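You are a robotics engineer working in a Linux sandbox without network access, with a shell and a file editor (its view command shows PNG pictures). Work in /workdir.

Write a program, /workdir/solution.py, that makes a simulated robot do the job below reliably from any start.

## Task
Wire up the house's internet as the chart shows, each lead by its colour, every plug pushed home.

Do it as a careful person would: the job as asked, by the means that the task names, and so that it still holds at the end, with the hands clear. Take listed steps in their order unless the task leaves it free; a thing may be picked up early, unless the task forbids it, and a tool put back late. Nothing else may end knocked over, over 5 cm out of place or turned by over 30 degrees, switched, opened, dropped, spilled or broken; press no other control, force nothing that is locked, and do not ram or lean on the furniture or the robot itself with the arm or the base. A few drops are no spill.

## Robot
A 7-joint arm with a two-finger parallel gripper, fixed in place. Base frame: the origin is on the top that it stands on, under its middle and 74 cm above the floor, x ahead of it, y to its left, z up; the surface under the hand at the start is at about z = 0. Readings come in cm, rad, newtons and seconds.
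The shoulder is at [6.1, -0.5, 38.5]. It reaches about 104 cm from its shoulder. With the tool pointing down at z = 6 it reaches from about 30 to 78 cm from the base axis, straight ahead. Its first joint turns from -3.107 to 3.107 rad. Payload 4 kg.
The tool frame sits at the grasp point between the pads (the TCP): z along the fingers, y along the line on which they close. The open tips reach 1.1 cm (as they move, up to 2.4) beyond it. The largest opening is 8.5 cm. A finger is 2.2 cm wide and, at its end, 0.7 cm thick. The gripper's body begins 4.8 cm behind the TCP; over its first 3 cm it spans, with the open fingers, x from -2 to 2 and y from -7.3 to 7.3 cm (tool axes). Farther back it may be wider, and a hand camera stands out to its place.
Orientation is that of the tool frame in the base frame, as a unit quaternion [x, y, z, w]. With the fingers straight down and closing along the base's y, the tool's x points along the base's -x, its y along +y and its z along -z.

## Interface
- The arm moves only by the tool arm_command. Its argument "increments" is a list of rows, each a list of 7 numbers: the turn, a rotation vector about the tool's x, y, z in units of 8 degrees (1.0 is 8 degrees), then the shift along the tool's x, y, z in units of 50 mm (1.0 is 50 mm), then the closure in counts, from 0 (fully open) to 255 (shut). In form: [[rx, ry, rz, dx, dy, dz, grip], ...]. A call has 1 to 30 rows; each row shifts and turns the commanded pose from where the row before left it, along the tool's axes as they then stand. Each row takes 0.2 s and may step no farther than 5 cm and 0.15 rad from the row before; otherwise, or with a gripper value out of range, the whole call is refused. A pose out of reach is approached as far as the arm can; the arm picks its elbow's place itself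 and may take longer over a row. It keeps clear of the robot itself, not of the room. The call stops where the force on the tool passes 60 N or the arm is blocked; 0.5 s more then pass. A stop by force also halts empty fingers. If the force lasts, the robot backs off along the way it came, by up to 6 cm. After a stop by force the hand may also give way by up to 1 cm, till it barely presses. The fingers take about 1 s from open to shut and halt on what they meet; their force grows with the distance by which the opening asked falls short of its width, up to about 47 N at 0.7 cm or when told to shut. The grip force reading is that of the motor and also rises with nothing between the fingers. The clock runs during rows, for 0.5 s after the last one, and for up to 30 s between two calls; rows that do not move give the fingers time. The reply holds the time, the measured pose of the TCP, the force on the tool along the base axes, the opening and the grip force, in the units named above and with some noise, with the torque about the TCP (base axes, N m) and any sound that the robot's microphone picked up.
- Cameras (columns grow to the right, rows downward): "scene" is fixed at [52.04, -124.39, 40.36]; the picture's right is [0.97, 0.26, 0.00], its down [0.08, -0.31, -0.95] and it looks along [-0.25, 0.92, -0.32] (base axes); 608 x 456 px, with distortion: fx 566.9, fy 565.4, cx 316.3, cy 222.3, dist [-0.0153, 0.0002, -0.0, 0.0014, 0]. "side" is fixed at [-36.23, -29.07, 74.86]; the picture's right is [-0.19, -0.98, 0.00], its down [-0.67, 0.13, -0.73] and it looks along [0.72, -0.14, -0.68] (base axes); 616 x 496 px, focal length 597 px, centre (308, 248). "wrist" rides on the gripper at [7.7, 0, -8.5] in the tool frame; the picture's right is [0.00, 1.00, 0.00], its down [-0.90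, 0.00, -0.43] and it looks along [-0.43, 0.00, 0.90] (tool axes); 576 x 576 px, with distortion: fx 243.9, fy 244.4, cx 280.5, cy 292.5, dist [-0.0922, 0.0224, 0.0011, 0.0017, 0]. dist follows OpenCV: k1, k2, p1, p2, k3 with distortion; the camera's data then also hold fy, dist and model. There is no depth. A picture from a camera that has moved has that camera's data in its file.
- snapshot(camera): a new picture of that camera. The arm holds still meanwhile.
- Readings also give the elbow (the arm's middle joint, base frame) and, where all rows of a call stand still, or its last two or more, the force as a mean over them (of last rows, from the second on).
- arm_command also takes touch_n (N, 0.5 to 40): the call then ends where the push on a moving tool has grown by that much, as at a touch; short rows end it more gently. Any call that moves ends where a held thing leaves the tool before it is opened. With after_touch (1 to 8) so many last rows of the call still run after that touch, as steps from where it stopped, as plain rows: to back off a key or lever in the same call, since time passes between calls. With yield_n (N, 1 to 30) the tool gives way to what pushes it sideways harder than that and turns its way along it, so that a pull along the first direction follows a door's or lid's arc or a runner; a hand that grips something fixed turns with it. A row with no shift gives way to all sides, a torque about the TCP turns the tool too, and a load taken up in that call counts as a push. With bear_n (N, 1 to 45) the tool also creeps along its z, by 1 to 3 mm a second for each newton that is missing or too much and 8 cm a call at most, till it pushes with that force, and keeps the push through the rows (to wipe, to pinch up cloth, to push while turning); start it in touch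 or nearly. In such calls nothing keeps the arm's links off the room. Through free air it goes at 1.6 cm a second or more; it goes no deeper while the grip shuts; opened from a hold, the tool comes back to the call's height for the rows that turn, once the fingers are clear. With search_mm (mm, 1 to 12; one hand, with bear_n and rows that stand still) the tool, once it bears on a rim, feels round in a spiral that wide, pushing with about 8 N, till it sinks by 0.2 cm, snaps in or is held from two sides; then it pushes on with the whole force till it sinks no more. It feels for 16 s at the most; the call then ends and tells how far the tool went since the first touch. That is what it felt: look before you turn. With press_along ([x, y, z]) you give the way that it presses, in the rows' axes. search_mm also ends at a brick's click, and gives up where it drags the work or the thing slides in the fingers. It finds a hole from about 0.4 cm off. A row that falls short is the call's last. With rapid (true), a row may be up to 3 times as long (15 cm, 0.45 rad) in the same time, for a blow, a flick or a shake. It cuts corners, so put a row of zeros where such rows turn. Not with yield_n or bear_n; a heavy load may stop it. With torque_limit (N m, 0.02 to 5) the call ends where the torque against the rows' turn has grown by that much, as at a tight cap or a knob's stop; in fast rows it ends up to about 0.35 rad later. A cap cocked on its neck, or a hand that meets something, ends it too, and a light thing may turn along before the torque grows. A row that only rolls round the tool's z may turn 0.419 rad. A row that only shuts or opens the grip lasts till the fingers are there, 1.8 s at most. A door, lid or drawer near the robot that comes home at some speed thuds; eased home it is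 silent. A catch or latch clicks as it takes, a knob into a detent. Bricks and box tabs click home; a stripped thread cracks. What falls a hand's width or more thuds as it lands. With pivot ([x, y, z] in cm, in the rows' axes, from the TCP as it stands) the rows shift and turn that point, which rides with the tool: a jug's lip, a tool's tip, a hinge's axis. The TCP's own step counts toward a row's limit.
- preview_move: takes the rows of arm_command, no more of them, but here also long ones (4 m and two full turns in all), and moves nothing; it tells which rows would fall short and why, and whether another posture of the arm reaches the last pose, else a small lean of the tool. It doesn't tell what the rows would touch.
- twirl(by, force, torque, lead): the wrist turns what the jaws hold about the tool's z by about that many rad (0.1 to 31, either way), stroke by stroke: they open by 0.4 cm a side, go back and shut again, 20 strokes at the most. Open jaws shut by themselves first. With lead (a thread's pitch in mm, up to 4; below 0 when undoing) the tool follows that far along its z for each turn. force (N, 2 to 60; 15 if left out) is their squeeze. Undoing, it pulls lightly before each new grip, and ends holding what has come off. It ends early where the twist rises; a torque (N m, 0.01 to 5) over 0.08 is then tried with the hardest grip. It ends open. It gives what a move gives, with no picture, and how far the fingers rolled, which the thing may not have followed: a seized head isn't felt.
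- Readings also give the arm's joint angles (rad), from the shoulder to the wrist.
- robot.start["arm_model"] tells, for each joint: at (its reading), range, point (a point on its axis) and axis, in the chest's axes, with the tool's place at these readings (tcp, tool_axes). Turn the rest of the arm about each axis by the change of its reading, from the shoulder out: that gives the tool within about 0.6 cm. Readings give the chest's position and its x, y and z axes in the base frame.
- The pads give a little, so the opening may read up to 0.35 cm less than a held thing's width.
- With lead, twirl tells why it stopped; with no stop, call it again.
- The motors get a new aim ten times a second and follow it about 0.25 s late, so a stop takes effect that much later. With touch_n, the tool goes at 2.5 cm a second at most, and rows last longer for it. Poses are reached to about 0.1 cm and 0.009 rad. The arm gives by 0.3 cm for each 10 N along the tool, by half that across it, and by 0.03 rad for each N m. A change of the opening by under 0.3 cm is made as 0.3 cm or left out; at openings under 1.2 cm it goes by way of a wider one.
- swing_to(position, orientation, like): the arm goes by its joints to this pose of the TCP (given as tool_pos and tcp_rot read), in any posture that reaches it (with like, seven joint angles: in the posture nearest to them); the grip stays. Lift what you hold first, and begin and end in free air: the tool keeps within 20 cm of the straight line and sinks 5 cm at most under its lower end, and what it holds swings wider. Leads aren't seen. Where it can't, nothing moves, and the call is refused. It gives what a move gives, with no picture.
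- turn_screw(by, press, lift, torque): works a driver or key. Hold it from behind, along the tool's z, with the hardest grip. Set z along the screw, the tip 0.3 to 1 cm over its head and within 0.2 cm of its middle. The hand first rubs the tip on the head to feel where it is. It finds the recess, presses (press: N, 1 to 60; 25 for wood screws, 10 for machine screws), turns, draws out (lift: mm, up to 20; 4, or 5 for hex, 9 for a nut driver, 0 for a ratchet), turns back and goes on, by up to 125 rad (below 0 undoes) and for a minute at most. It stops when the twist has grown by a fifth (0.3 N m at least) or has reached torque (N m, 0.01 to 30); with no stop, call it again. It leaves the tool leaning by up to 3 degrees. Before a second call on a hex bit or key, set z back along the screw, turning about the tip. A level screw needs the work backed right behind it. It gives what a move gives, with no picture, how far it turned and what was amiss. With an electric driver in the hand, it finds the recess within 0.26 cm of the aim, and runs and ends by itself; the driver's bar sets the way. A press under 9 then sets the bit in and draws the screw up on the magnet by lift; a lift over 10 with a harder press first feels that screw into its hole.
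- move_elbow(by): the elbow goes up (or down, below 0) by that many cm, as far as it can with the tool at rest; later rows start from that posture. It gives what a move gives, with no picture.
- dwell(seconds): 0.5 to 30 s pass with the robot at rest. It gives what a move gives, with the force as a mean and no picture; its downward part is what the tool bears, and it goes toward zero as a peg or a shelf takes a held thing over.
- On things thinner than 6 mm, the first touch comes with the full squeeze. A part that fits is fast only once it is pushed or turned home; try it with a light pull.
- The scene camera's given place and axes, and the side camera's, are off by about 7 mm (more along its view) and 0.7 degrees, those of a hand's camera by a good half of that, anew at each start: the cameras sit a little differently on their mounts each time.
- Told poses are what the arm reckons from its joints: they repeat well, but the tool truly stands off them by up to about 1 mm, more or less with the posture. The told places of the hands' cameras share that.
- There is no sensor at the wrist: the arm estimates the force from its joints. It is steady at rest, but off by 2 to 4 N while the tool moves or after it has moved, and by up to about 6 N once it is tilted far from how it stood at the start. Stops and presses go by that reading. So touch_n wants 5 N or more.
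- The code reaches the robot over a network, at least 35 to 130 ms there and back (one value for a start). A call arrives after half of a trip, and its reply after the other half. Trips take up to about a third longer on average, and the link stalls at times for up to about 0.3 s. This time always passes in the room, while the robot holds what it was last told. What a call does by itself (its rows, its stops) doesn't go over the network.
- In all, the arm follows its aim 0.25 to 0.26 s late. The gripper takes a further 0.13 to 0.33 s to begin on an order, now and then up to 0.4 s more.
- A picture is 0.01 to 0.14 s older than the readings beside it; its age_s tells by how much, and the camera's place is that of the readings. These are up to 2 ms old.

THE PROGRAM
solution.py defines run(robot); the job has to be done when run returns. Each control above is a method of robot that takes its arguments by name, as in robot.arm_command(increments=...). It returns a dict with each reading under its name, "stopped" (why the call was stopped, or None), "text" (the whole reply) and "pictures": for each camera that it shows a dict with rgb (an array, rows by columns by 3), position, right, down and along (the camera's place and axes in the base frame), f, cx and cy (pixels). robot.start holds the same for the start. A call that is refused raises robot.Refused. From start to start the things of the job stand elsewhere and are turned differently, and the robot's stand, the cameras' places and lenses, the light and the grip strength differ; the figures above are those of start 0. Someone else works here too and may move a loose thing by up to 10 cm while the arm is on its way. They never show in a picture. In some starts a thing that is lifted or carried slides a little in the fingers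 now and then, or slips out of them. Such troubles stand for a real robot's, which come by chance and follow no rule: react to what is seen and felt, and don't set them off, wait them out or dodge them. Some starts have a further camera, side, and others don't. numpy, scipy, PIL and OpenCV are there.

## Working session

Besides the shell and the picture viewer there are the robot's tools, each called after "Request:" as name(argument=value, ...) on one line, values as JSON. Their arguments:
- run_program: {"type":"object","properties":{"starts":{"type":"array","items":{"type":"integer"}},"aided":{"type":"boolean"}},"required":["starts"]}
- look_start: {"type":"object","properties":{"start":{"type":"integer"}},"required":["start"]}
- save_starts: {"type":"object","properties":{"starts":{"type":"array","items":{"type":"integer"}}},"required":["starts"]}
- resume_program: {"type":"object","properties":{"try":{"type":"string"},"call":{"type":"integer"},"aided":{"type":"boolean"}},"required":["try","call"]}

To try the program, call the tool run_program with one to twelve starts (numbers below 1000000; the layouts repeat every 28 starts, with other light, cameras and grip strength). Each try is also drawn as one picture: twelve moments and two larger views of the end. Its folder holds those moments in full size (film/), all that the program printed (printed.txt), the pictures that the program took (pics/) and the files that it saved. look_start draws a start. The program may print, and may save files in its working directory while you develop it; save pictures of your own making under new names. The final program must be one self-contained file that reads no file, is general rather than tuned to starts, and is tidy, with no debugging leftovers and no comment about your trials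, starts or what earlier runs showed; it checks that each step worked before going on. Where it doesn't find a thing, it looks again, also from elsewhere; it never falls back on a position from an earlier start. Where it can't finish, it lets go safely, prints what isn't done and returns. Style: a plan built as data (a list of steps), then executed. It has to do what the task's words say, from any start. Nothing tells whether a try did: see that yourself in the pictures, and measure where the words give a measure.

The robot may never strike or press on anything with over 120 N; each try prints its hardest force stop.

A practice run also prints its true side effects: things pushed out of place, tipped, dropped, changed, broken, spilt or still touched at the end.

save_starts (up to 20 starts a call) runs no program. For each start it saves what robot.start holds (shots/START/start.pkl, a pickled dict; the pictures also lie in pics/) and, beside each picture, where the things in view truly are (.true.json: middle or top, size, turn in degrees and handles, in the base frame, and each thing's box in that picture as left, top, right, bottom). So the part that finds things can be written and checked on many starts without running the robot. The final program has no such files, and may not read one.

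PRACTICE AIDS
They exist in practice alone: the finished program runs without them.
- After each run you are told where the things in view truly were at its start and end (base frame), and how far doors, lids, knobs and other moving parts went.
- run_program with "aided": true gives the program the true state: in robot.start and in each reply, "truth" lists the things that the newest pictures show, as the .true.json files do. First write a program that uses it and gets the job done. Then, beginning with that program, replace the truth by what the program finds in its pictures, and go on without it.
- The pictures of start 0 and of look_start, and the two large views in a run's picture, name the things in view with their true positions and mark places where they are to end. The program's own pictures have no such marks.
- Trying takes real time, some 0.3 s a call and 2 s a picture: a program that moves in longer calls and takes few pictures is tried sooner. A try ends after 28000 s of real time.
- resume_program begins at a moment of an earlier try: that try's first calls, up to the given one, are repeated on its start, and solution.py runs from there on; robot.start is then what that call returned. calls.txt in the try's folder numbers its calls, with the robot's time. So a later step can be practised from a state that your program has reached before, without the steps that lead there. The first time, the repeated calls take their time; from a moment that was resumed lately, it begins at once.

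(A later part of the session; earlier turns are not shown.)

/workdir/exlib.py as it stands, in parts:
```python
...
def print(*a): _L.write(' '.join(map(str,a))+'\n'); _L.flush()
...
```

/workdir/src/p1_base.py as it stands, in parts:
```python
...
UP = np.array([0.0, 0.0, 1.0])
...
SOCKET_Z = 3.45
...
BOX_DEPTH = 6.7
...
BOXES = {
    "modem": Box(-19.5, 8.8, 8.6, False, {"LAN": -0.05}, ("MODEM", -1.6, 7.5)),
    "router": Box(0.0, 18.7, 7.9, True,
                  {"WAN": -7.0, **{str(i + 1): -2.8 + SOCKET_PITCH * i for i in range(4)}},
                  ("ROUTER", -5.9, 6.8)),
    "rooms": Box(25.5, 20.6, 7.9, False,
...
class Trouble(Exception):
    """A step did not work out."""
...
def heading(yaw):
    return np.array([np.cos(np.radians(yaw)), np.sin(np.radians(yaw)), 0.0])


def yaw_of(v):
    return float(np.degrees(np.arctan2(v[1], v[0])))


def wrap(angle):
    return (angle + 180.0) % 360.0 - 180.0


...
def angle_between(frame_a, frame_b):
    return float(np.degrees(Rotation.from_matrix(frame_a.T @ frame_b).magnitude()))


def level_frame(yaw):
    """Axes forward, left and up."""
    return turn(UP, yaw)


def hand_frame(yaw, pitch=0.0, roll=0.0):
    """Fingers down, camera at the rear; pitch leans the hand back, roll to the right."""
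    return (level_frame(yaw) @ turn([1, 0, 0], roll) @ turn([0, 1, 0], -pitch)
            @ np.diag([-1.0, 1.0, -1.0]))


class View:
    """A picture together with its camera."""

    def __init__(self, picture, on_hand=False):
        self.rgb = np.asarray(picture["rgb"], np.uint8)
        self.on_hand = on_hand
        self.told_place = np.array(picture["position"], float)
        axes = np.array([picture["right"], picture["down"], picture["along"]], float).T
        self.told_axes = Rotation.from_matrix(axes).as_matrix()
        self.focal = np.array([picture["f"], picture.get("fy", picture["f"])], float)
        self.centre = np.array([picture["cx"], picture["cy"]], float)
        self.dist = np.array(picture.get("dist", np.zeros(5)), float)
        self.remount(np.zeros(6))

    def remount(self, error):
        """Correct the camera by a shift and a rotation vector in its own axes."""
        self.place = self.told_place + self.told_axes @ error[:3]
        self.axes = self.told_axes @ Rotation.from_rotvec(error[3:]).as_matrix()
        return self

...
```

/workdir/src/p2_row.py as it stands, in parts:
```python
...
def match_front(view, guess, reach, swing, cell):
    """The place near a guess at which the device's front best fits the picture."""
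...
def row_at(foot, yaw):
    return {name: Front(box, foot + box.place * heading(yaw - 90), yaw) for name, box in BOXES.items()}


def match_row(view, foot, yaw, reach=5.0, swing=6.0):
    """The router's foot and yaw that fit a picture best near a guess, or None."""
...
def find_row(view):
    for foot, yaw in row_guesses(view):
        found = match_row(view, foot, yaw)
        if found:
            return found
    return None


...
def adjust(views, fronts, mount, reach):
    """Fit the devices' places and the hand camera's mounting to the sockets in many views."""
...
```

View /workdir/tmp/a.png

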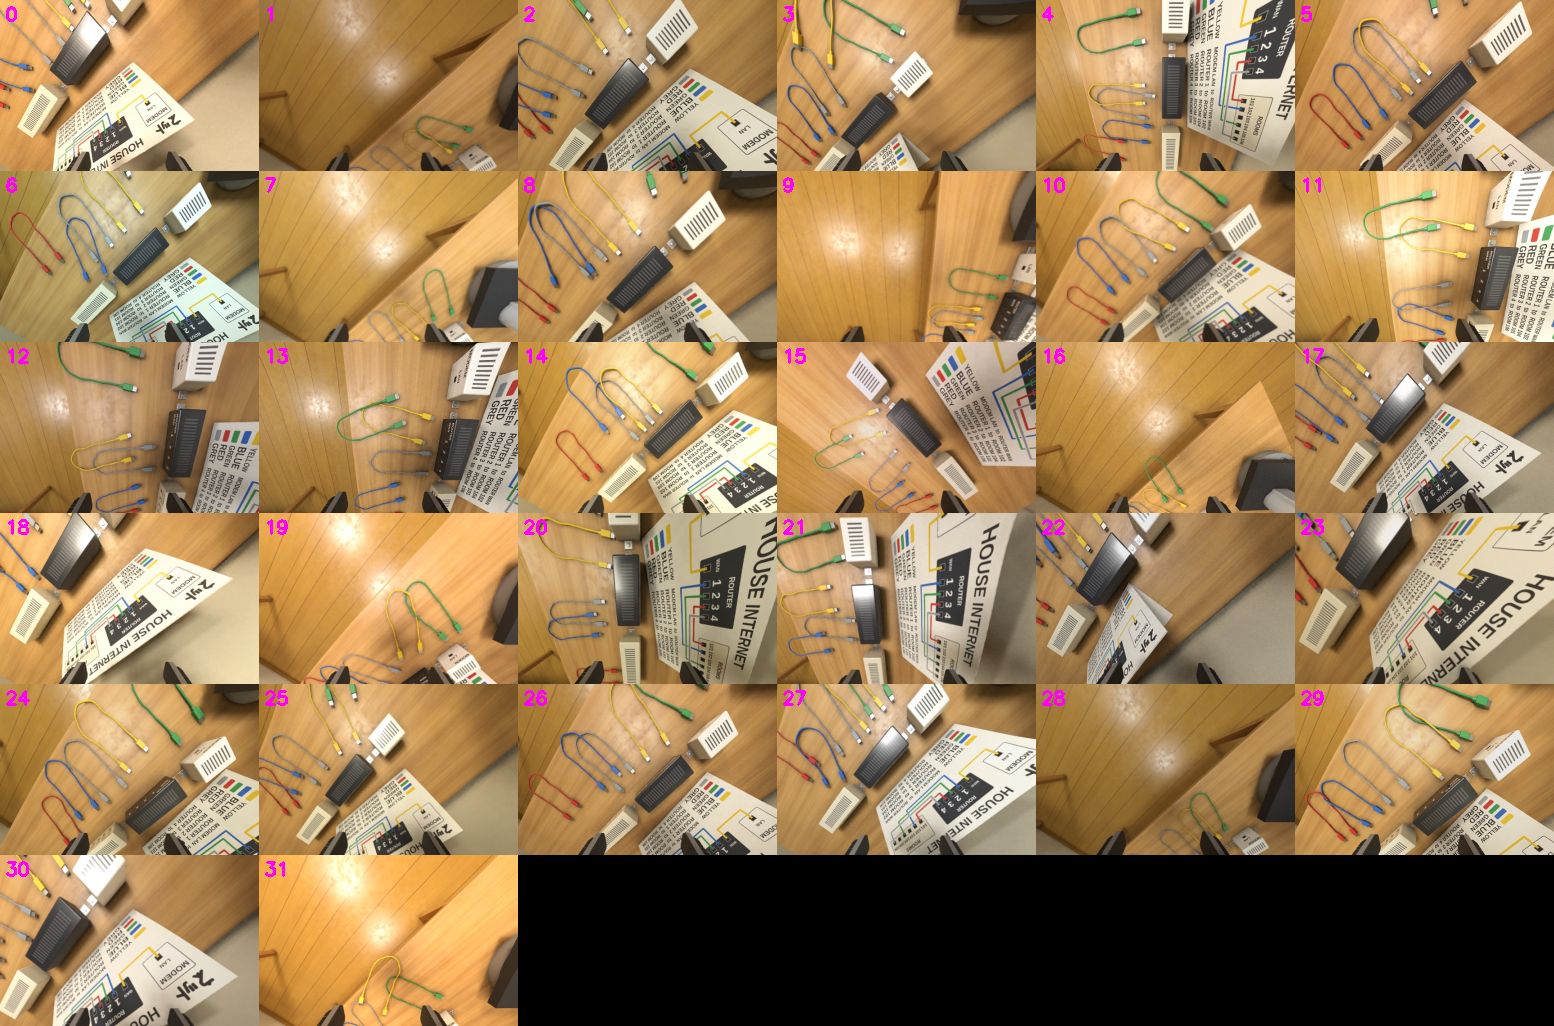

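```bash
cd /workdir; cat > t_j.py <<'E'
import pickle,json,glob
exec(open('src/p1_base.py').read()+open('src/p2_row.py').read())
rows={}
for s in range(28):
    d=pickle.load(open(f'shots/{s}/start.pkl','rb'))
    r=find_row(View(d['pictures']['side'])) or find_row(View(d['pictures']['scene']))
    T={}
    for f in glob.glob(f'shots/{s}/pics/*.true.json'):
        for t in json.load(open(f))['things']:
            if 'plug' in t['name']: T[(t['name'],tuple(t['centre']))]=t
    R=Rotation.from_quat(d['tcp_rot']).as_matrix()
    out=''
    if r:
        f,yaw=r;u=heading(yaw-90);n=heading(yaw);J=np.array([6,0,0])
        out='y%d M%.0f n%.0f '%(round(yaw),(f-J)@u-19.55,(f-J)@n)
        for c in ('green','red'):
            out+=c[0]+' '+' '.join('(%.0f,%.0f,%.0f)'%((np.array(t['centre'])-J)@u,(np.array(t['centre'])-J)@n,wrap(t['yaw']+90-yaw)) for k,t in sorted(T.items(),key=lambda kv:np.array(kv[1]['centre'])@u) if c in k[0])+' '
    print(s,np.round(d['tool_pos']).astype(int),round(yaw_of(-R[:,0])),np.round(d['joint angles'],1)[[0,2,4,6]],out)
E
python t_j.py; grep -h "joints allow" runs/*/log.txt runs/*/calls.txt | head -3; head -20 runs/009_start0/calls.txt
```

```text
0 [55 -9 35] 0 [ 0.3  0.8 -0.4 -2.6] y45 M21 n4 g (24,-4,-9) (32,-5,-8) r (70,-11,17) (78,-9,17) 
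1 [  8 -50  29] 0 [-1.5  0.1 -0.  -1.6] y45 M26 n4 g (20,-6,31) (27,-2,30) r (77,-8,-16) (84,-10,-13) 
2 [ 50 -22  29] 0 [-0.2  0.5 -0.3 -2.4] y45 M31 n4 g (32,-13,-3) (40,-13,-1) r (79,-6,-15) (86,-11,-22) 
3 [ 34 -26  31] 0 [-0.6  0.1 -0.  -2.3] y45 M30 n-6 g (24,-14,20) (32,-12,20) r (82,-11,-10) (89,-12,-10) 
4 [48 -7 36] 0 [ 0.5  0.9 -0.3 -2.6] y90 M18 n-7 g (15,-16,8) (23,-15,8) r (61,-26,-10) (71,-28,-22) 
5 [ 42 -35  29] 0 [-0.7  0.1 -0.1 -2.3] y44 M25 n-2 g (23,-12,-26) (30,-15,-26) r (76,-8,-13) (84,-9,-13) 
6 [ 38 -35  37] 0 [-0.8  0.1 -0.  -2.3] y45 M20 n-6 g (17,-22,-15) (25,-24,-15) r (61,-25,-10) (68,-26,-10) 
7 [ -5 -44  32] 0 [-1.8  0.1 -0.  -1.3] y45 M20 n-2 g (15,-8,-20) (22,-11,-20) r (59,-14,7) (68,-14,5) 
8 [ 32 -28  28] 0 [-0.8  0.1 -0.  -2.3] y45 M20 n-6 g (13,-14,-22) (21,-17,-23) r (71,-18,-5) (79,-19,-5) 
9 [ 23 -43  32] 0 [-1.2  0.  -0.  -1.9] y90 M14 n-1 g (18,-6,-10) (26,-7,-10) r (65,-10,3) (73,-10,3) 
10 [ 36 -41  34] 0 [-0.8  0.2 -0.1 -2.1] y45 M25 n-6 g (21,-11,18) (29,-9,18) r (77,-12,8) (85,-11,8) 
11 [ 38 -26  30] 0 [-0.5  0.2 -0.1 -2.4] y90 M13 n-8 g (11,-24,10) (18,-23,9) r (62,-17,5) (70,-17,5) 
12 [ 41 -20  29] 0 [-0.1  0.5 -0.2 -2.4] y90 M13 n-7 g (10,-18,-13) (17,-19,-13) r (62,-17,14) (70,-15,14) 
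13 [ 39 -21  31] 0 [-0.3  0.4 -0.1 -2.4] y90 M14 n-2 g (18,-19,17) (26,-17,20) r (64,-15,4) (72,-15,4) 
14 [ 37 -39  36] 0 [-0.7  0.4 -0.2 -2.1] y45 M21 n-5 g (15,-13,16) (23,-10,16) r (70,-13,-13) (78,-14,-13) 
15 [42 14 36] 0 [-0.3 -0.8  0.3  2.5] y135 M15 n-13 g (18,-30,-23) (26,-32,-24) r (62,-25,-18) (70,-28,-18) 
16 [-12 -44  34] 0 [-1.9  0.1 -0.  -1.2] y46 M26 n-8 g (27,-24,-15) (35,-26,-16) r (65,-25,15) (73,-23,15) 
17 [ 50 -22  34] 0 [-0.1  0.6 -0.3 -2.4] y45 M24 n-2 g (18,-7,15) (26,-5,15) r (71,-18,7) (79,-17,6) 
18 [ 50 -20  36] 0 [-0.1  0.6 -0.3 -2.5] y45 M26 n-12 g (18,-20,-26) (25,-23,-26) r (65,-28,-15) (73,-30,-16) 
19 [  8 -44  27] 0 [-1.5  0.1 -0.  -1.6] y45 M26 n-8 g (18,-12,1) (23,-13,12) r (66,-22,34) (72,-17,33) 
20 [51  1 32] 0 [-0.7 -1.2  0.7  2.5] y90 M19 n-7 g (9,-9,-29) (16,-13,-29) r (71,-13,-0) (79,-13,-0) 
21 [45  8 35] 0 [-0.5 -0.9  0.4  2.6] y90 M19 n-7 g (12,-14,11) (20,-13,11) r (72,-17,33) (78,-12,33) 
22 [ 53 -13  34] 0 [ 0.2  0.8 -0.4 -2.5] y45 M24 n-2 g (29,-20,2) (37,-18,5) r (71,-11,1) (79,-11,1) 
23 [ 50 -19  28] 0 [-0.   0.6 -0.3 -2.5] y45 M20 n-7 g (11,-14,11) (19,-13,11) r (60,-13,-23) (68,-16,-21) 
24 [ 34 -31  29] 0 [-0.8  0.1 -0.  -2.3] y45 M19 n4 g (14,-3,5) (22,-3,5) r (70,-1,-23) (77,-4,-23) 
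25 [ 48 -17  38] 0 [ 0.1  0.7 -0.3 -2.5] y45 M29 n4 g (27,-10,-34) (34,-15,-34) r (76,-5,-17) (84,-8,-16) 
26 [ 41 -36  33] 0 [-0.8  0.1 -0.  -2.3] y45 M25 n-1 g (17,-11,22) (25,-8,22) r (74,-17,3) (82,-16,3) 
27 [ 42 -29  35] 0 [-0.5  0.2 -0.1 -2.4] y45 M24 n-12 g (29,-20,-10) (37,-21,-9) r (63,-28,4) (71,-27,4) 
1 2.1 s arm_command
2 3.9 s arm_command
3 5.4 s arm_command
4 5.5 s snapshot
5 7.1 s arm_command
6 8.3 s arm_command
7 9.7 s arm_command
8 11.0 s arm_command
9 12.2 s arm_command
10 15.6 s arm_command
11 16.7 s arm_command
12 17.5 s arm_command
13 17.6 s snapshot
14 20.0 s arm_command
15 22.7 s arm_command
16 23.5 s arm_command
17 24.7 s arm_command
18 25.8 s arm_command
19 27.1 s arm_command
20 29.1 s arm_command
```

```bash
cd /workdir; cat runs/009_start0/pics/016_wrist.json; echo; df -h . | tail -1; du -sh runs/009_start0/*; python - <<'E'
import pickle
S=pickle.load(open('/workdir/runs/009_start0/shots.pkl','rb'))
print(S[2]['rep']); print({k:v for k,v in S[2]['pic'].items() if k!='rgb'})
E
```

```text
{"position": [49.29, -56.95, 13.8], "right": [-0.6854, 0.6805, -0.2591], "down": [0.5563, 0.719, 0.4166], "along": [0.4698, 0.1414, -0.8714], "f": 243.9, "cx": 280.5, "cy": 292.5, "fy": 244.4, "dist": [-0.0922, 0.0224, 0.0011, 0.0017, 0], "model": "radial", "age_s": 0.031}
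/dev/vda        252G  1.7G   80G   3% /
4.0K	runs/009_start0/calls.txt
3.0M	runs/009_start0/film
1.3M	runs/009_start0/film.png
8.0K	runs/009_start0/log.txt
12M	runs/009_start0/pics
0	runs/009_start0/printed.txt
20M	runs/009_start0/shots.pkl
8.0K	runs/009_start0/solution.py
{'stopped': None, 'text': 'taken', 'taken': ''}
{'position': array([ 29.2 , -45.92,  38.96]), 'right': array([-0.7066,  0.7076, -0.0024]), 'down': array([0.6363, 0.6369, 0.4352]), 'along': array([ 0.3095,  0.3061, -0.9003]), 'f': 243.9, 'cx': 280.5, 'cy': 292.5, 'fy': 244.4, 'dist': array([-0.0922,  0.0224,  0.0011,  0.0017,  0.    ]), 'model': 'radial', 'age_s': 0.036}
```

```bash
cd /workdir; cat > src/p3_arm.py <<'E'
# ------------------------------------------------------------------ the arm

SHOULDER = np.array([6.0, 0.0, 38.5])
HAND_LENGTH = 30.95             # from the wrist to the TCP
WRIST_REACH = (25.5, 72.6)      # from the shoulder
CAMERA = np.array([7.7, 0.0, -8.5])
CAMERA_TILT = 25.5
TIP = 2.4                       # how far the nearly shut fingers reach beyond the TCP
OPEN, SHUT = 0, 255


def grip_for(opening):
    return int(np.interp(opening, [0.0, 0.88, 1.52, 2.15, 3.0, 3.52, 5.25, 8.5],
                         [255, 230, 210, 190, 165, 150, 100, 0]))


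@dataclass(frozen=True)
class Pose:
    place: np.ndarray
    frame: np.ndarray

    def __matmul__(self, inner):
        return Pose(self.place + self.frame @ inner.place, self.frame @ inner.frame)

    def inverse(self):
        return Pose(-self.frame.T @ self.place, self.frame.T)

    def shifted(self, by):
        return Pose(self.place + by, self.frame)

    def points(self, local):
        return self.place + np.asarray(local, float) @ self.frame.T

    def local(self, points):
        return (np.asarray(points, float) - self.place) @ self.frame


def within_reach(hand, margin=0.0):
    distance = np.linalg.norm(hand.place - HAND_LENGTH * hand.frame[:, 2] - SHOULDER)
    return WRIST_REACH[0] + margin <= distance <= WRIST_REACH[1] - margin


def hand_outline(opening):
    """Points on the outside of the gripper and its camera, in the tool frame."""
    half = opening / 2
    levels = [(1.1, half + 0.7, 0.0), (1.1, half + 1.2, 0.8), (1.1, half + 1.4, 3.0),
              (1.35, half + 2.6, 4.3), (1.95, half + 2.6, 5.2), (1.35, half + 4.2, 6.5),
              (1.95, half + 2.0, 7.5), (1.2, 6.9, 9.0), (3.75, 3.75, 10.0)]
    points = [(sx * x, sy * y, TIP - up) for x, y, up in levels for sx in (-1, 1) for sy in (-1, 1)]
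    points += [(x, y, z) for x, z in ((9.8, -8.0), (-6.0, -7.5)) for y in (-2.5, 2.5)]
    return np.array(points)


class Arm:
    """Straight moves of the hand, and its camera."""

    def __init__(self, robot):
        self.robot = robot
        self.grip = OPEN
        self.mount = np.zeros(6)
        self.read(robot.start)
        self.aim = self.pose

    def read(self, reply):
        self.pose = Pose(np.array(reply["tool_pos"], float),
                         Rotation.from_quat(reply["tcp_rot"]).as_matrix())
        self.force = np.array(reply["force"], float)
        self.width = reply["width"]
        self.joints = reply["joint angles"]
        self.stopped = reply["stopped"]
        self.text = reply["text"]
        if self.stopped or "out of reach" in self.text:
            self.aim = self.pose

    def rows(self, start, goals, step):
        """Rows along straight lines through the goals, slowing down before the last."""
        rows = []
        for goal in goals:
            shift = goal.place - start.place
            swing = Rotation.from_matrix(start.frame.T @ goal.frame).as_rotvec()
            count = max(np.linalg.norm(shift) / step, np.linalg.norm(swing) / min(0.14, 0.05 * step))
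            shares = [1.0] * max(1, int(np.ceil(count)))
            if goal is goals[-1] and count > 1 and step > 1:
                shares += [0.5, 0.15]
            done = 0.0
            for share in np.array(shares) / sum(shares):
                frame = start.frame @ Rotation.from_rotvec(swing * done).as_matrix()
                row = [*np.degrees(swing * share) / 8, *frame.T @ shift * share / 5]
                rows.append([float(value) for value in row] + [self.grip])
                done += share
            start = goal
        return rows

    def steer(self, *goals, step=4.0, **options):
        """Lead the commanded pose through the goals; False if the arm was stopped."""
        rows = self.rows(self.aim, goals, step)
        self.aim = goals[-1]
        for first in range(0, len(rows), 30):
            self.read(self.robot.arm_command(increments=rows[first:first + 30], **options))
            if self.stopped:
                return False
        return True

    def is_at(self, goal, within):
        return (np.linalg.norm(self.pose.place - goal.place) < within
                and angle_between(self.pose.frame, goal.frame) < 4 * within + 0.2)

    def move(self, *goals, step=4.0, within=0.5, **options):
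        """Go through free air, and close in on the last goal."""
        for _ in range(4):
            self.aim = self.pose
            if not self.steer(*goals, step=step, **options):
                raise Trouble(f"the arm was stopped on its way: {self.stopped}")
            if self.is_at(goals[-1], within):
                return
            goals, step = goals[-1:], min(step, 2.0)
        if not self.is_at(goals[-1], 2 * within + 0.1):
            raise Trouble("the arm does not reach the place")

    def can_follow(self, *goals):
        rows = self.rows(self.pose, goals, 400.0)
        return not self.robot.preview_move(increments=rows)["would fall short"]

    def swing(self, goal):
        """Go to a pose by the joints, ending with the elbow up and the wrist unwound."""
        azimuth = np.radians(yaw_of(goal.place - SHOULDER))
        wrist = np.radians(wrap(yaw_of(-goal.frame[:, 0]) - np.degrees(azimuth) - 180))
        self.read(self.robot.swing_to(
            position=goal.place.tolist(), orientation=Rotation.from_matrix(goal.frame).as_quat().tolist(),
            like=[float(azimuth), 0.4, 0.0, 1.4, 0.0, 1.3, float(wrist)]))
        self.aim = self.pose

    def set_jaws(self, grip):
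        self.grip = grip
        self.read(self.robot.arm_command(increments=[[0, 0, 0, 0, 0, 0, grip]]))

    def look(self):
        picture = self.robot.snapshot(camera="wrist")["pictures"]["wrist"]
        return View(picture).remount(self.mount)


def camera_pose(target, yaw, pitch, roll, distance, aside=0.0):
    """The hand's pose that has a target in its picture, so many degrees above the middle."""
    frame = hand_frame(yaw, pitch, roll)
    tilt = np.radians(CAMERA_TILT - aside)
    return Pose(target - frame @ (CAMERA + distance * np.array([-np.sin(tilt), 0, np.cos(tilt)])), frame)


E
cat > src/p4_site.py <<'E'
# ------------------------------------------------------------------ surveying the site

TRAVEL_Z = 40.0
# Close looks at the sockets: place along the row, then the hand's yaw, pitch and roll.
SURVEY_LOOKS = [(-18, 0, 35, 0), (-15, 25, 30, -10), (-9, -20, 35, 12), (-2, 25, 35, 0),
                (2, -25, 22, -12), (11, 10, 30, 15), (19, -10, 35, -15), (25, 15, 30, -15),
                (25, -30, 30, 0), (29, -15, 25, -22)]


class Site:
    """The row of devices.  Its own axes are along the row, inward and up, from the router's foot."""

    def __init__(self, fronts):
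        self.fronts = fronts
        router = fronts["router"]
        self.yaw = router.yaw
        self.pose = Pose(router.foot, level_frame(self.yaw - 90))

    def hand(self, along, inward, z, yaw=0.0, pitch=0.0):
        return Pose(self.pose.points([along, inward, z]), hand_frame(self.yaw + yaw, pitch))

    def clearance(self, points):
        """How far points stay from the devices and from the space behind them."""
        along, inward, z = np.moveaxis(self.pose.local(points), -1, 0)
        gaps = [BOX_DEPTH - inward]
        for box in BOXES.values():
            gaps.append(np.max([np.abs(along - box.place) - box.width / 2, -inward, z - box.height], axis=0))
        return np.min(gaps, axis=0)

    def admits(self, hand, opening, margin=0.15):
        outline = hand.points(hand_outline(opening))
        return within_reach(hand) and self.clearance(outline).min() > margin and outline[:, 2].min() > -0.01


def rough_rows(robot, arm):
    """Sightings of the row, first by the fixed cameras, then from above by the hand's."""
    for camera in ("side", "scene"):
        if camera in robot.start["pictures"]:
            yield find_row(View(robot.start["pictures"][camera]))
    for radius in (45, 35, 55):
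        for azimuth in (-65, -20, 25, -100, 70):
            arm.swing(Pose(SHOULDER * [1, 1, 0] + radius * heading(azimuth) + TRAVEL_Z * UP,
                           hand_frame(azimuth + 100, 10)))
            yield find_row(arm.look())


def locate_row(robot, arm):
    """The devices' fronts, seen by the hand's camera from a safe distance."""
    for rough in filter(None, rough_rows(robot, arm)):
        site = Site(row_at(*rough))
        above = site.hand(0, -18, TRAVEL_Z)
        arm.swing(above)
        arm.move(site.hand(0, -17, 24, pitch=25))
        view = arm.look()
        found = match_row(view, *rough, reach=8.0)
        if found:
            fronts = {name: match_front(view, front, 1.2, 0, 0.1) for name, front in row_at(*found).items()}
            if min(front.match for front in fronts.values()) > 0.35:
                return fronts
        arm.move(above)
    raise Trouble("the modem, router and room panel were not found")


def survey(robot, arm):
    """Measure the sockets' places, and how the hand's camera sits on its mount."""
    arm.move(Pose(np.r_[arm.pose.place[:2], TRAVEL_Z], arm.pose.frame))
    fronts = locate_row(robot, arm)
    site, views = Site(fronts), []
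    for distance in (20, 22, 18):
        for along, yaw, pitch, roll in SURVEY_LOOKS:
            hand = camera_pose(site.pose.points([along, 0, SOCKET_Z]), site.yaw + yaw, pitch, roll, distance)
            if site.admits(hand, 8.5, margin=1.0) and within_reach(hand, 1.0):
                arm.move(hand.shifted(-3 * fronts["router"].inward), hand)
                views.append(arm.look())
        for reach in (1.1, 0.4, 0.25):
            fronts, arm.mount, counts = adjust(views, fronts, arm.mount, reach)
        if counts["modem"] >= 2 and min(counts["router"], counts["rooms"]) >= 8:
            return Site(fronts)
    raise Trouble("the sockets could not be measured")


E
sed -i 's/    def __init__(self, picture, on_hand=False):/    def __init__(self, picture):/; /self.on_hand = on_hand/d' src/p1_base.py
cat > dev_head.py <<'E'
# ---- development harness
import pickle as _pk, time as _tm
_LOG = open('log.txt', 'w'); _REC = {'snaps': [], 'notes': []}
def log(*a):
    _LOG.write(' '.join(str(np.round(x, 2).tolist()) if isinstance(x, (np.ndarray, float, np.floating)) else str(x) for x in a) + '\n'); _LOG.flush()
def note(kind, **kw):
    _REC['notes'].append(dict(kind=kind, snap=len(_REC['snaps']), **kw))
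_KEYS = ('t','tool_pos','tcp_rot','force','mean force','wrist_torque','width','finger_force','joint angles','elbow','chest position','chest axes',"joints allow a turn about the tool's z of")
class Spy:
    def __init__(s, r, drop_side=False):
        s._r = r; s.start = dict(r.start); s.Refused = r.Refused; s.truth = r.start.get('truth'); s.n = 0; s.last = r.start
        if drop_side: s.start['pictures'] = {k: v for k, v in r.start['pictures'].items() if k != 'side'}
    def __getattr__(s, name):
        f = getattr(s._r, name)
        def g(**kw):
            s.n += 1
            rep = f(**kw)
            if name == 'snapshot':
                s.truth = rep.get('truth')
                _REC['snaps'].append(dict(call=s.n, truth=s.truth, cam=kw['camera'], tool=(s.last['tool_pos'], s.last['tcp_rot']), width=s.last['width'], pic={k: v for k, v in rep['pictures'][kw['camera']].items() if k != 'rgb'}))
            elif name != 'preview_move':
                s.last = rep
                ex = [l[:170] for l in rep['text'].split('\n') if l.split(':')[0] not in _KEYS]
                if ex or rep['stopped']: log('    [%d %s t=%.0f]' % (s.n, name, rep['t']), (rep['stopped'] or '')[:90], ex)
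            return rep
        return g
def dump(): _pk.dump(_REC, open('rec.pkl', 'wb'))
def fr_state(site, arm): return dict(fronts={k: (f.foot, f.yaw) for k, f in site.fronts.items()}, mount=arm.mount)

E
cat > body.py <<'E'
def run(robot):
    robot = Spy(robot, drop_side=True)
    arm = Arm(robot)
    _adj = adjust
    def adj(*a):
        r = _adj(*a); log('adjust', len(a[0]), r[2], r[1][:3], np.degrees(r[1][3:])); return r
    globals()['adjust'] = adj
    try:
        site = survey(robot, arm)
        note('site', **fr_state(site, arm)); log('t', robot.last['t'], 'snaps', len(_REC['snaps']), np.array(arm.joints))
        for k, f in site.fronts.items(): log(k, site.pose.local(f.foot), f.yaw)
        T = {}
        arm.grip = grip_for(3.0)
        for along in (24, 8, -10):
            for pitch, yaw in ((0, 0), (15, -20), (25, -35)):
                h = site.hand(along, -11, 26, yaw, pitch)
                if within_reach(h, 1): break
            arm.move(h); arm.look(); note('over')
            for t in robot.truth:
                if 'plug' in t['name']: T[(t['name'], tuple(t['centre']))] = t
        log(robot._r.preview_move(increments=arm.rows(arm.pose, [site.hand(0, -11, 6)], 400.0)))
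        log(robot._r.preview_move(increments=arm.rows(arm.pose, [site.hand(70, -11, 6)], 400.0)))
        done = set()
        for (name, c), t in sorted(T.items(), key=lambda kv: site.pose.local(kv[0][1])[0]):
            c = np.array(c); y = t['yaw'] + 90
            if name in done or name[0] == 'b' or not 24 < np.linalg.norm(c[:2] - [6, 0]) < 75: continue
            done.add(name)
            for yaw, pitch, roll in ((0, 0, 28), (0, 25, 0), (0, 0, -28)):
                h = camera_pose(c, y + yaw, pitch, roll, 18, 14)
                if site.admits(h, 3.0, 1.0) and within_reach(h, 1):
                    arm.move(Pose(np.r_[h.place[:2], max(h.place[2], 13)], h.frame), h); arm.look(); note('close', name=name, centre=c)
                else: log('skip', name, roll)
    except Trouble as e:
        log('trouble', e)
    log('t', robot.last['t'])
    dump()
E
cat > build.sh <<'E'
#!/bin/bash
# development build: parts + harness + body
cat src/p[0-9]*.py dev_head.py ${1:-body.py} > solution.py && python -c "import ast;ast.parse(open('solution.py').read())"
E
chmod +x build.sh; ./build.sh
```

```text
(no output)
```

Request:
run_program(starts=[15,25], aided=true)

```text
start 15: the program ran to its end; ended at 58 s after 42 calls; force stops 0; side effects: none; picture: runs/010_start15/film.png
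truly, at the start (base frame, cm): yellow lead middle [38.5, -7.1, 0.4]; yellow plug middle [31.3, 3.3, 0.7], turned 17.0 degrees; yellow plug middle [38.9, 5.6, 0.7], turned 17.0 degrees; blue lead middle [71.7, 6.3, 0.3]; blue plug middle [60.7, 12.9, 0.7], turned 42.0 degrees; blue plug middle [67.1, 17.9, 0.7], turned 38.0 degrees; green lead middle [48.1, -17.0, 0.3]; green plug middle [40.1, -7.8, 0.7], turned 22.0 degrees; green plug middle [47.1, -4.1, 0.7], turned 21.0 degrees; red lead middle [76.8, 17.9, 0.4]; red plug middle [67.8, 26.7, 0.7], turned 27.0 degrees; red plug middle [74.9, 30.3, 0.7], turned 27.0 degrees; grey lead middle [58.6, 4.7, 0.4]; grey plug middle [46.8, 9.8, 0.7], turned 48.0 degrees; grey plug middle [52.6, 15.4, 0.7], turned 51.0 degrees; wiring chart middle [29.5, 42.5, 13.3], turned 42.0 degrees
truly, at the end (base frame, cm): yellow lead middle [38.5, -7.1, 0.4]; yellow plug middle [31.3, 3.3, 0.7], turned 17.0 degrees; yellow plug middle [38.9, 5.6, 0.7], turned 17.0 degrees; blue lead middle [71.7, 6.3, 0.3]; blue plug middle [60.7, 12.9, 0.7], turned 42.0 degrees; blue plug middle [67.1, 17.9, 0.7], turned 38.0 degrees; green lead middle [48.1, -17.0, 0.3]; green plug middle [40.1, -7.8, 0.7], turned 22.0 degrees; green plug middle [47.1, -4.1, 0.7], turned 21.0 degrees; red lead middle [76.8, 17.9, 0.4]; red plug middle [67.8, 26.7, 0.7], turned 27.0 degrees; red plug middle [74.9, 30.3, 0.7], turned 27.0 degrees; grey lead middle [58.6, 4.7, 0.4]; grey plug middle [46.8, 9.8, 0.7], turned 48.0 degrees; grey plug middle [52.6, 15.4, 0.7], turned 51.0 degrees; wiring chart middle [29.5, 42.5, 13.3], turned 42.0 degrees

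start 25: the program ran to its end; ended at 45 s after 38 calls; force stops 0; side effects: none; picture: runs/010_start25/film.png
truly, at the start (base frame, cm): yellow lead middle [21.9, -35.6, 0.4]; yellow plug middle [31.2, -26.9, 0.7], turned -65.0 degrees; yellow plug middle [34.5, -34.2, 0.7], turned -65.0 degrees; blue lead middle [41.9, -65.8, 0.5]; blue plug middle [43.4, -53.2, 0.7], turned -26.0 degrees; blue plug middle [50.6, -56.8, 0.7], turned -26.0 degrees; green lead middle [7.0, -33.0, 0.4]; green plug middle [18.0, -26.8, 0.7], turned -79.0 degrees; green plug middle [19.5, -34.7, 0.7], turned -79.0 degrees; red lead middle [47.4, -67.1, 0.4]; red plug middle [56.2, -57.9, 0.7], turned -62.0 degrees; red plug middle [59.8, -65.1, 0.7], turned -61.0 degrees; grey lead middle [35.6, -52.9, 0.4]; grey plug middle [40.1, -41.1, 0.7], turned -40.0 degrees; grey plug middle [46.3, -46.2, 0.7], turned -40.0 degrees; wiring chart middle [62.8, -19.0, 13.3], turned -51.0 degrees
truly, at the end (base frame, cm): yellow lead middle [21.9, -35.6, 0.4]; yellow plug middle [31.2, -26.9, 0.7], turned -65.0 degrees; yellow plug middle [34.5, -34.2, 0.7], turned -65.0 degrees; blue lead middle [41.9, -65.8, 0.5]; blue plug middle [43.4, -53.2, 0.7], turned -26.0 degrees; blue plug middle [50.6, -56.8, 0.7], turned -26.0 degrees; green lead middle [7.0, -33.0, 0.4]; green plug middle [18.0, -26.8, 0.7], turned -79.0 degrees; green plug middle [19.5, -34.7, 0.7], turned -79.0 degrees; red lead middle [47.4, -67.1, 0.4]; red plug middle [56.2, -57.9, 0.7], turned -62.0 degrees; red plug middle [59.8, -65.1, 0.7], turned -61.0 degrees; grey lead middle [35.6, -52.9, 0.4]; grey plug middle [40.1, -41.1, 0.7], turned -40.0 degrees; grey plug middle [46.3, -46.2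, 0.7], turned -40.0 degrees; wiring chart middle [62.8, -19.0, 13.3], turned -51.0 degrees
```

```bash
cd /workdir; for d in $(ls -d runs/*/ | tail -2); do echo $d; cut -c1-420 $d/log.txt; done
```

```text
runs/010_start15/
adjust 9 {'modem': np.int64(3), 'router': np.int64(29), 'rooms': np.int64(22)} [0.17, 0.16, 0.22] [-0.49, 0.05, -0.04]
adjust 9 {'modem': np.int64(3), 'router': np.int64(28), 'rooms': np.int64(21)} [0.17, 0.16, 0.22] [-0.51, 0.06, -0.04]
adjust 9 {'modem': np.int64(3), 'router': np.int64(28), 'rooms': np.int64(21)} [0.17, 0.16, 0.22] [-0.51, 0.06, -0.04]
t 35.2 snaps 10 [0.09, 1.05, -0.22, 1.31, -0.44, 0.87, -1.22]
modem [-19.43, 0.01, 0.0] 135.05
router [0.0, 0.0, 0.0] 135.05
rooms [25.49, 0.02, 0.0] 135.07
{'stopped': None, 'text': 'every row is in reach', 'every row is in reach': '', 'truth': [{'name': 'yellow lead', 'centre': [38.5, -7.1, 0.4], 'corners': [[42.8, -13.1, 0.2], [39.6, 3.3, 0.7], [31.9, 1.0, 0.7], [37.7, -14.4, 0.2]], 'top_z': 0.8}, {'name': 'yellow plug', 'centre': [31.3, 3.3, 0.7], 'size': [1.6, 1.4, 5.1], 'yaw': 17.0, 'tilt': 90, 'foot_top_z': [0.0, 1.4]}, {'name': 'yellow plug', 'centre': [38.9, 5.6
{'stopped': None, 'text': 'would fall short: row 1 (row 1: joint 4 at its end (1 is at the shoulder); short by 36.5 cm and 0.0 rad; no clear posture reaches the last pose from here)', 'would fall short': 'row 1 (row 1: joint 4 at its end (1 is at the shoulder); short by 36.5 cm and 0.0 rad; no clear posture reaches the last pose from here)', 'truth': [{'name': 'yellow lead', 'centre': [38.5, -7.1, 0.4], 'corners': [[
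skip green plug -28
skip yellow plug 28
skip yellow plug 0
skip yellow plug -28
skip grey plug -28
skip red plug 28
t 58.0
runs/010_start25/
adjust 7 {'modem': np.int64(3), 'router': np.int64(23), 'rooms': np.int64(12)} [0.06, 0.24, -0.22] [-0.14, 0.1, 0.21]
adjust 7 {'modem': np.int64(3), 'router': np.int64(24), 'rooms': np.int64(11)} [0.08, 0.24, -0.22] [-0.18, 0.05, 0.22]
adjust 7 {'modem': np.int64(3), 'router': np.int64(24), 'rooms': np.int64(11)} [0.08, 0.24, -0.22] [-0.18, 0.05, 0.22]
t 27.0 snaps 9 [-0.98, 1.2, 0.11, 0.9, -0.74, 1.02, -1.47]
modem [-19.44, -0.04, 0.0] 45.03
router [0.0, 0.0, 0.0] 44.99
rooms [25.52, -0.01, 0.0] 45.0
{'stopped': None, 'text': 'every row is in reach', 'every row is in reach': '', 'truth': [{'name': 'yellow lead', 'centre': [21.9, -35.6, 0.4], 'corners': [[16.0, -40.4, 0.2], [32.4, -35.2, 0.7], [29.0, -27.9, 0.7], [14.8, -35.3, 0.2]], 'top_z': 0.8}, {'name': 'yellow plug', 'centre': [31.2, -26.9, 0.7], 'size': [1.6, 1.4, 5.1], 'yaw': -65.0, 'tilt': 90, 'foot_top_z': [0.0, 1.4]}, {'name': 'yellow plug', 'centre': [3
{'stopped': None, 'text': 'would fall short: row 1 (row 1: joint 4 at its end (1 is at the shoulder); short by 48.7 cm and 0.0 rad; no clear posture reaches the last pose from here)', 'would fall short': 'row 1 (row 1: joint 4 at its end (1 is at the shoulder); short by 48.7 cm and 0.0 rad; no clear posture reaches the last pose from here)', 'truth': [{'name': 'yellow lead', 'centre': [21.9, -35.6, 0.4], 'corners': [
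skip green plug -28
skip yellow plug 28
skip yellow plug -28
skip grey plug 28
t 45.2
```

```bash
cd /workdir; sed -i 's/return not self.robot.preview_move(increments=rows)\["would fall short"\]/return "would fall short" not in self.robot.preview_move(increments=rows)/' src/p3_arm.py
python - <<'E'
s=open('body.py').read()
s=s.replace("""        log(robot._r.preview_move(increments=arm.rows(arm.pose, [site.hand(0, -11, 6)], 400.0)))
        log(robot._r.preview_move(increments=arm.rows(arm.pose, [site.hand(70, -11, 6)], 400.0)))
""","").replace(" or name[0] == 'b'","").replace("camera_pose(c, y + yaw, pitch, roll, 18, 14)","camera_pose(c, y + yaw, pitch, roll, 19, 4)").replace("((0, 0, 28), (0, 25, 0), (0, 0, -28))","((0, 10, 25), (0, 25, 0), (0, 10, -25))").replace("site.admits(h, 3.0, 1.0)","site.admits(h, 3.0, .5)")
open('body.py','w').write(s)
E
./build.sh
```

```text
(no output)
```

Request:
run_program(starts=[6,11,12,23,27,31], aided=true)

```text
start 6: the program ran to its end; ended at 60 s after 50 calls; force stops 0; side effects: none; picture: runs/011_start6/film.png
truly, at the start (base frame, cm): yellow lead middle [10.4, -41.9, 0.4]; yellow plug middle [16.1, -30.6, 0.7], turned -45.0 degrees; yellow plug middle [21.8, -36.3, 0.7], turned -45.0 degrees; blue lead middle [26.5, -50.5, 0.4]; blue plug middle [36.8, -43.1, 0.7], turned -72.0 degrees; blue plug middle [39.1, -50.8, 0.7], turned -73.0 degrees; green lead middle [-6.2, -37.1, 0.3]; green plug middle [2.3, -27.7, 0.7], turned -60.0 degrees; green plug middle [6.2, -34.7, 0.7], turned -60.0 degrees; red lead middle [23.7, -70.6, 0.1]; red plug middle [31.2, -60.5, 0.7], turned -55.0 degrees; red plug middle [35.7, -67.1, 0.7], turned -55.0 degrees; grey lead middle [19.2, -50.7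, 0.5]; grey plug middle [26.3, -40.8, 0.7], turned -57.0 degrees; grey plug middle [31.5, -46.8, 0.7], turned -56.0 degrees; wiring chart middle [52.3, -20.3, 13.3], turned -51.0 degrees
truly, at the end (base frame, cm): yellow lead middle [10.4, -41.9, 0.4]; yellow plug middle [16.1, -30.6, 0.7], turned -45.0 degrees; yellow plug middle [21.8, -36.3, 0.7], turned -45.0 degrees; blue lead middle [26.5, -50.5, 0.4]; blue plug middle [36.8, -43.1, 0.7], turned -72.0 degrees; blue plug middle [39.1, -50.8, 0.7], turned -73.0 degrees; green lead middle [-6.2, -37.1, 0.3]; green plug middle [2.3, -27.7, 0.7], turned -60.0 degrees; green plug middle [6.2, -34.7, 0.7], turned -60.0 degrees; red lead middle [23.7, -70.6, 0.1]; red plug middle [31.2, -60.5, 0.7], turned -55.0 degrees; red plug middle [35.7, -67.1, 0.7], turned -55.0 degrees; grey lead middle [19.2, -50.7, 0.5]; grey plug middle [26.3, -40.8, 0.7], turned -57.0 degrees; grey plug middle [31.5, -46.8, 0.7], turned -56.0 degrees; wiring chart middle [52.3, -20.3, 13.3], turned -51.0 degrees

start 11: the program ran to its end; ended at 67 s after 54 calls; force stops 0; side effects: none; picture: runs/011_start11/film.png
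truly, at the start (base frame, cm): yellow lead middle [26.4, -24.2, 0.4]; yellow plug middle [24.2, -11.8, 0.7], turned -9.0 degrees; yellow plug middle [32.1, -13.0, 0.7], turned -9.0 degrees; blue lead middle [55.1, -27.4, 0.5]; blue plug middle [55.8, -14.8, 0.7], turned -22.0 degrees; blue plug middle [63.3, -17.8, 0.7], turned -21.0 degrees; green lead middle [22.8, -35.3, 0.4]; green plug middle [16.7, -24.3, 0.7], turned 10.0 degrees; green plug middle [24.6, -22.7, 0.8], turned 9.0 degrees; red lead middle [72.9, -28.5, 0.4]; red plug middle [67.9, -16.9, 0.7], turned 5.0 degrees; red plug middle [75.9, -16.2, 0.7], turned 5.0 degrees; grey lead middle [47.7, -29.0, 0.5]; grey plug middle [41.8, -17.6, 0.7], turned 11.0 degrees; grey plug middle [49.6, -17.0, 0.8], turned 11.0 degrees
truly, at the end (base frame, cm): yellow lead middle [26.4, -24.2, 0.4]; yellow plug middle [24.2, -11.8, 0.7], turned -9.0 degrees; yellow plug middle [32.1, -13.0, 0.7], turned -9.0 degrees; blue lead middle [55.1, -27.4, 0.5]; blue plug middle [55.8, -14.8, 0.7], turned -22.0 degrees; blue plug middle [63.3, -17.8, 0.7], turned -21.0 degrees; green lead middle [22.8, -35.3, 0.4]; green plug middle [16.7, -24.3, 0.7], turned 10.0 degrees; green plug middle [24.6, -22.7, 0.8], turned 9.0 degrees; red lead middle [72.9, -28.5, 0.4]; red plug middle [67.9, -16.9, 0.7], turned 5.0 degrees; red plug middle [75.9, -16.2, 0.7], turned 5.0 degrees; grey lead middle [47.7, -29.0, 0.5]; grey plug middle [41.8, -17.6, 0.7], turned 11.0 degrees; grey plug middle [49.6, -17.0, 0.8], turned 11.0 degrees; wiring chart middle [41.8, 16.6, 13.3], turned 10.0 degrees

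start 12: the program ran to its end; ended at 64 s after 52 calls; force stops 0; side effects: none; picture: runs/011_start12/film.png
truly, at the start (base frame, cm): yellow lead middle [43.9, -31.8, 0.5]; yellow plug middle [37.2, -20.9, 0.7], turned 16.0 degrees; yellow plug middle [44.8, -19.5, 0.7], turned 15.0 degrees; blue lead middle [64.3, -26.2, 0.4]; blue plug middle [56.1, -16.6, 0.7], turned 22.0 degrees; blue plug middle [63.6, -13.6, 0.7], turned 22.0 degrees; green lead middle [17.0, -30.2, 0.4]; green plug middle [15.8, -17.7, 0.7], turned -13.0 degrees; green plug middle [23.6, -19.4, 0.7], turned -13.0 degrees; red lead middle [75.3, -26.8, 0.4]; red plug middle [68.5, -16.2, 0.7], turned 14.0 degrees; red plug middle [76.3, -14.2, 0.7], turned 14.0 degrees; grey lead middle [45.7, -24.3, 0.4]; grey plug middle [40.4, -12.7, 0.7], turned 6.0 degrees; grey plug middle [48.5, -12.1, 0.7], turned 7.0 degrees; wiring chart middle [52.8, 18.7, 13.3], turned 3.0 degrees
truly, at the end (base frame, cm): yellow lead middle [43.9, -31.8, 0.5]; yellow plug middle [37.2, -20.9, 0.7], turned 16.0 degrees; yellow plug middle [44.8, -19.5, 0.7], turned 15.0 degrees; blue lead middle [64.3, -26.2, 0.4]; blue plug middle [56.1, -16.6, 0.7], turned 22.0 degrees; blue plug middle [63.6, -13.6, 0.7], turned 22.0 degrees; green lead middle [17.0, -30.2, 0.4]; green plug middle [15.8, -17.7, 0.7], turned -13.0 degrees; green plug middle [23.6, -19.4, 0.7], turned -13.0 degrees; red lead middle [75.3, -26.8, 0.4]; red plug middle [68.5, -16.2, 0.7], turned 14.0 degrees; red plug middle [76.3, -14.2, 0.7], turned 14.0 degrees; grey lead middle [45.7, -24.3, 0.4]; grey plug middle [40.4, -12.7, 0.7], turned 6.0 degrees; grey plug middle [48.5, -12.1, 0.7], turned 7.0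 degrees; wiring chart middle [52.8, 18.7, 13.3], turned 3.0 degrees

start 23: the program ran to its end; ended at 45 s after 29 calls; force stops 0; side effects: none; picture: runs/011_start23/film.png
truly, at the start (base frame, cm): yellow lead middle [7.1, -43.9, 0.4]; yellow plug middle [14.1, -34.9, 0.7], turned 152.0 degrees; yellow plug middle [18.1, -41.0, 1.1], turned 94.0 degrees; blue lead middle [16.9, -59.2, 0.4]; blue plug middle [23.8, -48.2, 0.7], turned -50.0 degrees; blue plug middle [28.3, -54.8, 0.8], turned -48.0 degrees; green lead middle [-0.3, -29.9, 0.4]; green plug middle [3.4, -17.5, 0.7], turned -34.0 degrees; green plug middle [9.6, -22.7, 0.7], turned -34.0 degrees; red lead middle [29.6, -60.2, 0.4]; red plug middle [38.8, -51.9, 0.7], turned -68.0 degrees; red plug middle [42.3, -59.1, 0.7], turned -66.0 degrees; grey lead middle [18.6, -47.5, 0.5]; grey plug middle [26.3, -37.5, 0.7], turned -58.0 degrees; grey plug middle [30.5, -44.3, 0.7], turned -58.0 degrees; wiring chart middle [46.2, -16.6, 13.3], turned -39.0 degrees
truly, at the end (base frame, cm): yellow lead middle [7.1, -43.9, 0.4]; yellow plug middle [14.1, -34.9, 0.7], turned 152.0 degrees; yellow plug middle [18.1, -41.0, 1.1], turned 94.0 degrees; blue lead middle [16.9, -59.2, 0.4]; blue plug middle [23.8, -48.2, 0.7], turned -50.0 degrees; blue plug middle [28.3, -54.8, 0.8], turned -48.0 degrees; green lead middle [-0.3, -29.9, 0.4]; green plug middle [3.4, -17.5, 0.7], turned -34.0 degrees; green plug middle [9.6, -22.7, 0.7], turned -34.0 degrees; red lead middle [29.6, -60.2, 0.4]; red plug middle [38.8, -51.9, 0.7], turned -68.0 degrees; red plug middle [42.3, -59.1, 0.7], turned -66.0 degrees; grey lead middle [18.6, -47.5, 0.5]; grey plug middle [26.3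, -37.5, 0.7], turned -58.0 degrees; grey plug middle [30.5, -44.3, 0.7], turned -58.0 degrees; wiring chart middle [46.1, -16.7, 13.3], turned -39.0 degrees

start 27: the program ran to its end; ended at 55 s after 46 calls; force stops 0; side effects: none; picture: runs/011_start27/film.png
truly, at the start (base frame, cm): yellow lead middle [9.8, -48.6, 0.5]; yellow plug middle [15.3, -37.4, 0.7], turned -45.0 degrees; yellow plug middle [21.3, -43.0, 0.7], turned -48.0 degrees; blue lead middle [27.5, -62.2, 0.6]; blue plug middle [37.1, -53.8, 0.7], turned -74.0 degrees; blue plug middle [39.4, -61.5, 0.7], turned -74.0 degrees; green lead middle [5.1, -44.7, 0.4]; green plug middle [12.6, -34.5, 0.7], turned -55.0 degrees; green plug middle [17.2, -41.1, 0.7], turned -54.0 degrees; red lead middle [26.4, -76.0, 0.3]; red plug middle [31.2, -64.3, 0.7], turned -41.0 degrees; red plug middle [37.3, -69.6, 0.7], turned -41.0 degrees; grey lead middle [15.9, -56.1, 0.4]; grey plug middle [24.1, -46.2, 0.7], turned -57.0 degrees; grey plug middle [27.9, -53.2, 0.7], turned -59.0 degrees; wiring chart middle [42.3, -20.3, 13.3], turned -44.0 degrees
truly, at the end (base frame, cm): yellow lead middle [9.8, -48.6, 0.5]; yellow plug middle [15.3, -37.4, 0.7], turned -45.0 degrees; yellow plug middle [21.3, -43.0, 0.7], turned -48.0 degrees; blue lead middle [27.5, -62.2, 0.6]; blue plug middle [37.1, -53.8, 0.7], turned -74.0 degrees; blue plug middle [39.4, -61.5, 0.7], turned -74.0 degrees; green lead middle [5.1, -44.7, 0.4]; green plug middle [12.6, -34.5, 0.7], turned -55.0 degrees; green plug middle [17.2, -41.1, 0.7], turned -54.0 degrees; red lead middle [26.4, -76.0, 0.3]; red plug middle [31.2, -64.3, 0.7], turned -41.0 degrees; red plug middle [37.3,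 -69.6, 0.7], turned -41.0 degrees; grey lead middle [15.9, -56.1, 0.4]; grey plug middle [24.1, -46.2, 0.7], turned -57.0 degrees; grey plug middle [27.9, -53.2, 0.7], turned -59.0 degrees; wiring chart middle [42.3, -20.3, 13.3], turned -44.0 degrees

start 31: the program ran to its end; ended at 62 s after 48 calls; force stops 0; side effects: none; picture: runs/011_start31/film.png
truly, at the start (base frame, cm): yellow lead middle [6.3, -48.4, 0.4]; yellow plug middle [20.2, -48.0, 0.7], turned -102.0 degrees; yellow plug middle [14.7, -56.9, 0.8], turned -108.0 degrees; blue lead middle [34.8, -61.9, 0.4]; blue plug middle [44.4, -53.7, 0.7], turned -68.0 degrees; blue plug middle [47.4, -61.2, 0.7], turned -68.0 degrees; green lead middle [11.4, -39.9, 0.4]; green plug middle [12.9, -27.4, 0.7], turned -25.0 degrees; green plug middle [20.2, -30.9, 0.7], turned -25.0 degrees; red lead middle [48.4, -75.6, 0.4]; red plug middle [55.9, -65.4, 0.7], turned -55.0 degrees; red plug middle [60.5, -72.0, 0.7], turned -55.0 degrees; grey lead middle [23.6, -55.7, 0.4]; grey plug middle [32.8, -47.0, 0.7], turned -64.0 degrees; grey plug middle [36.0, -54.3, 0.7], turned -66.0 degrees
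truly, at the end (base frame, cm): yellow lead middle [6.3, -48.4, 0.4]; yellow plug middle [20.2, -48.0, 0.7], turned -102.0 degrees; yellow plug middle [14.7, -56.9, 0.8], turned -108.0 degrees; blue lead middle [34.8, -61.9, 0.4]; blue plug middle [44.4, -53.7, 0.7], turned -68.0 degrees; blue plug middle [47.4, -61.2, 0.7], turned -68.0 degrees; green lead middle [11.4, -39.9, 0.4]; green plug middle [12.9, -27.4, 0.7], turned -25.0 degrees; green plug middle [20.2, -30.9, 0.7], turned -25.0 degrees; red lead middle [48.4, -75.6, 0.4]; red plug middle [55.9, -65.4, 0.7], turned -55.0 degrees; red plug middle [60.5, -72.0, 0.7], turned -55.0 degrees; grey lead middle [23.6, -55.7, 0.4]; grey plug middle [32.8, -47.0, 0.7], turned -64.0 degrees; grey plug middle [36.0, -54.3, 0.7], turned -66.0 degrees; wiring chart middle [66.6, -34.7, 13.3], turned -45.0 degrees
```

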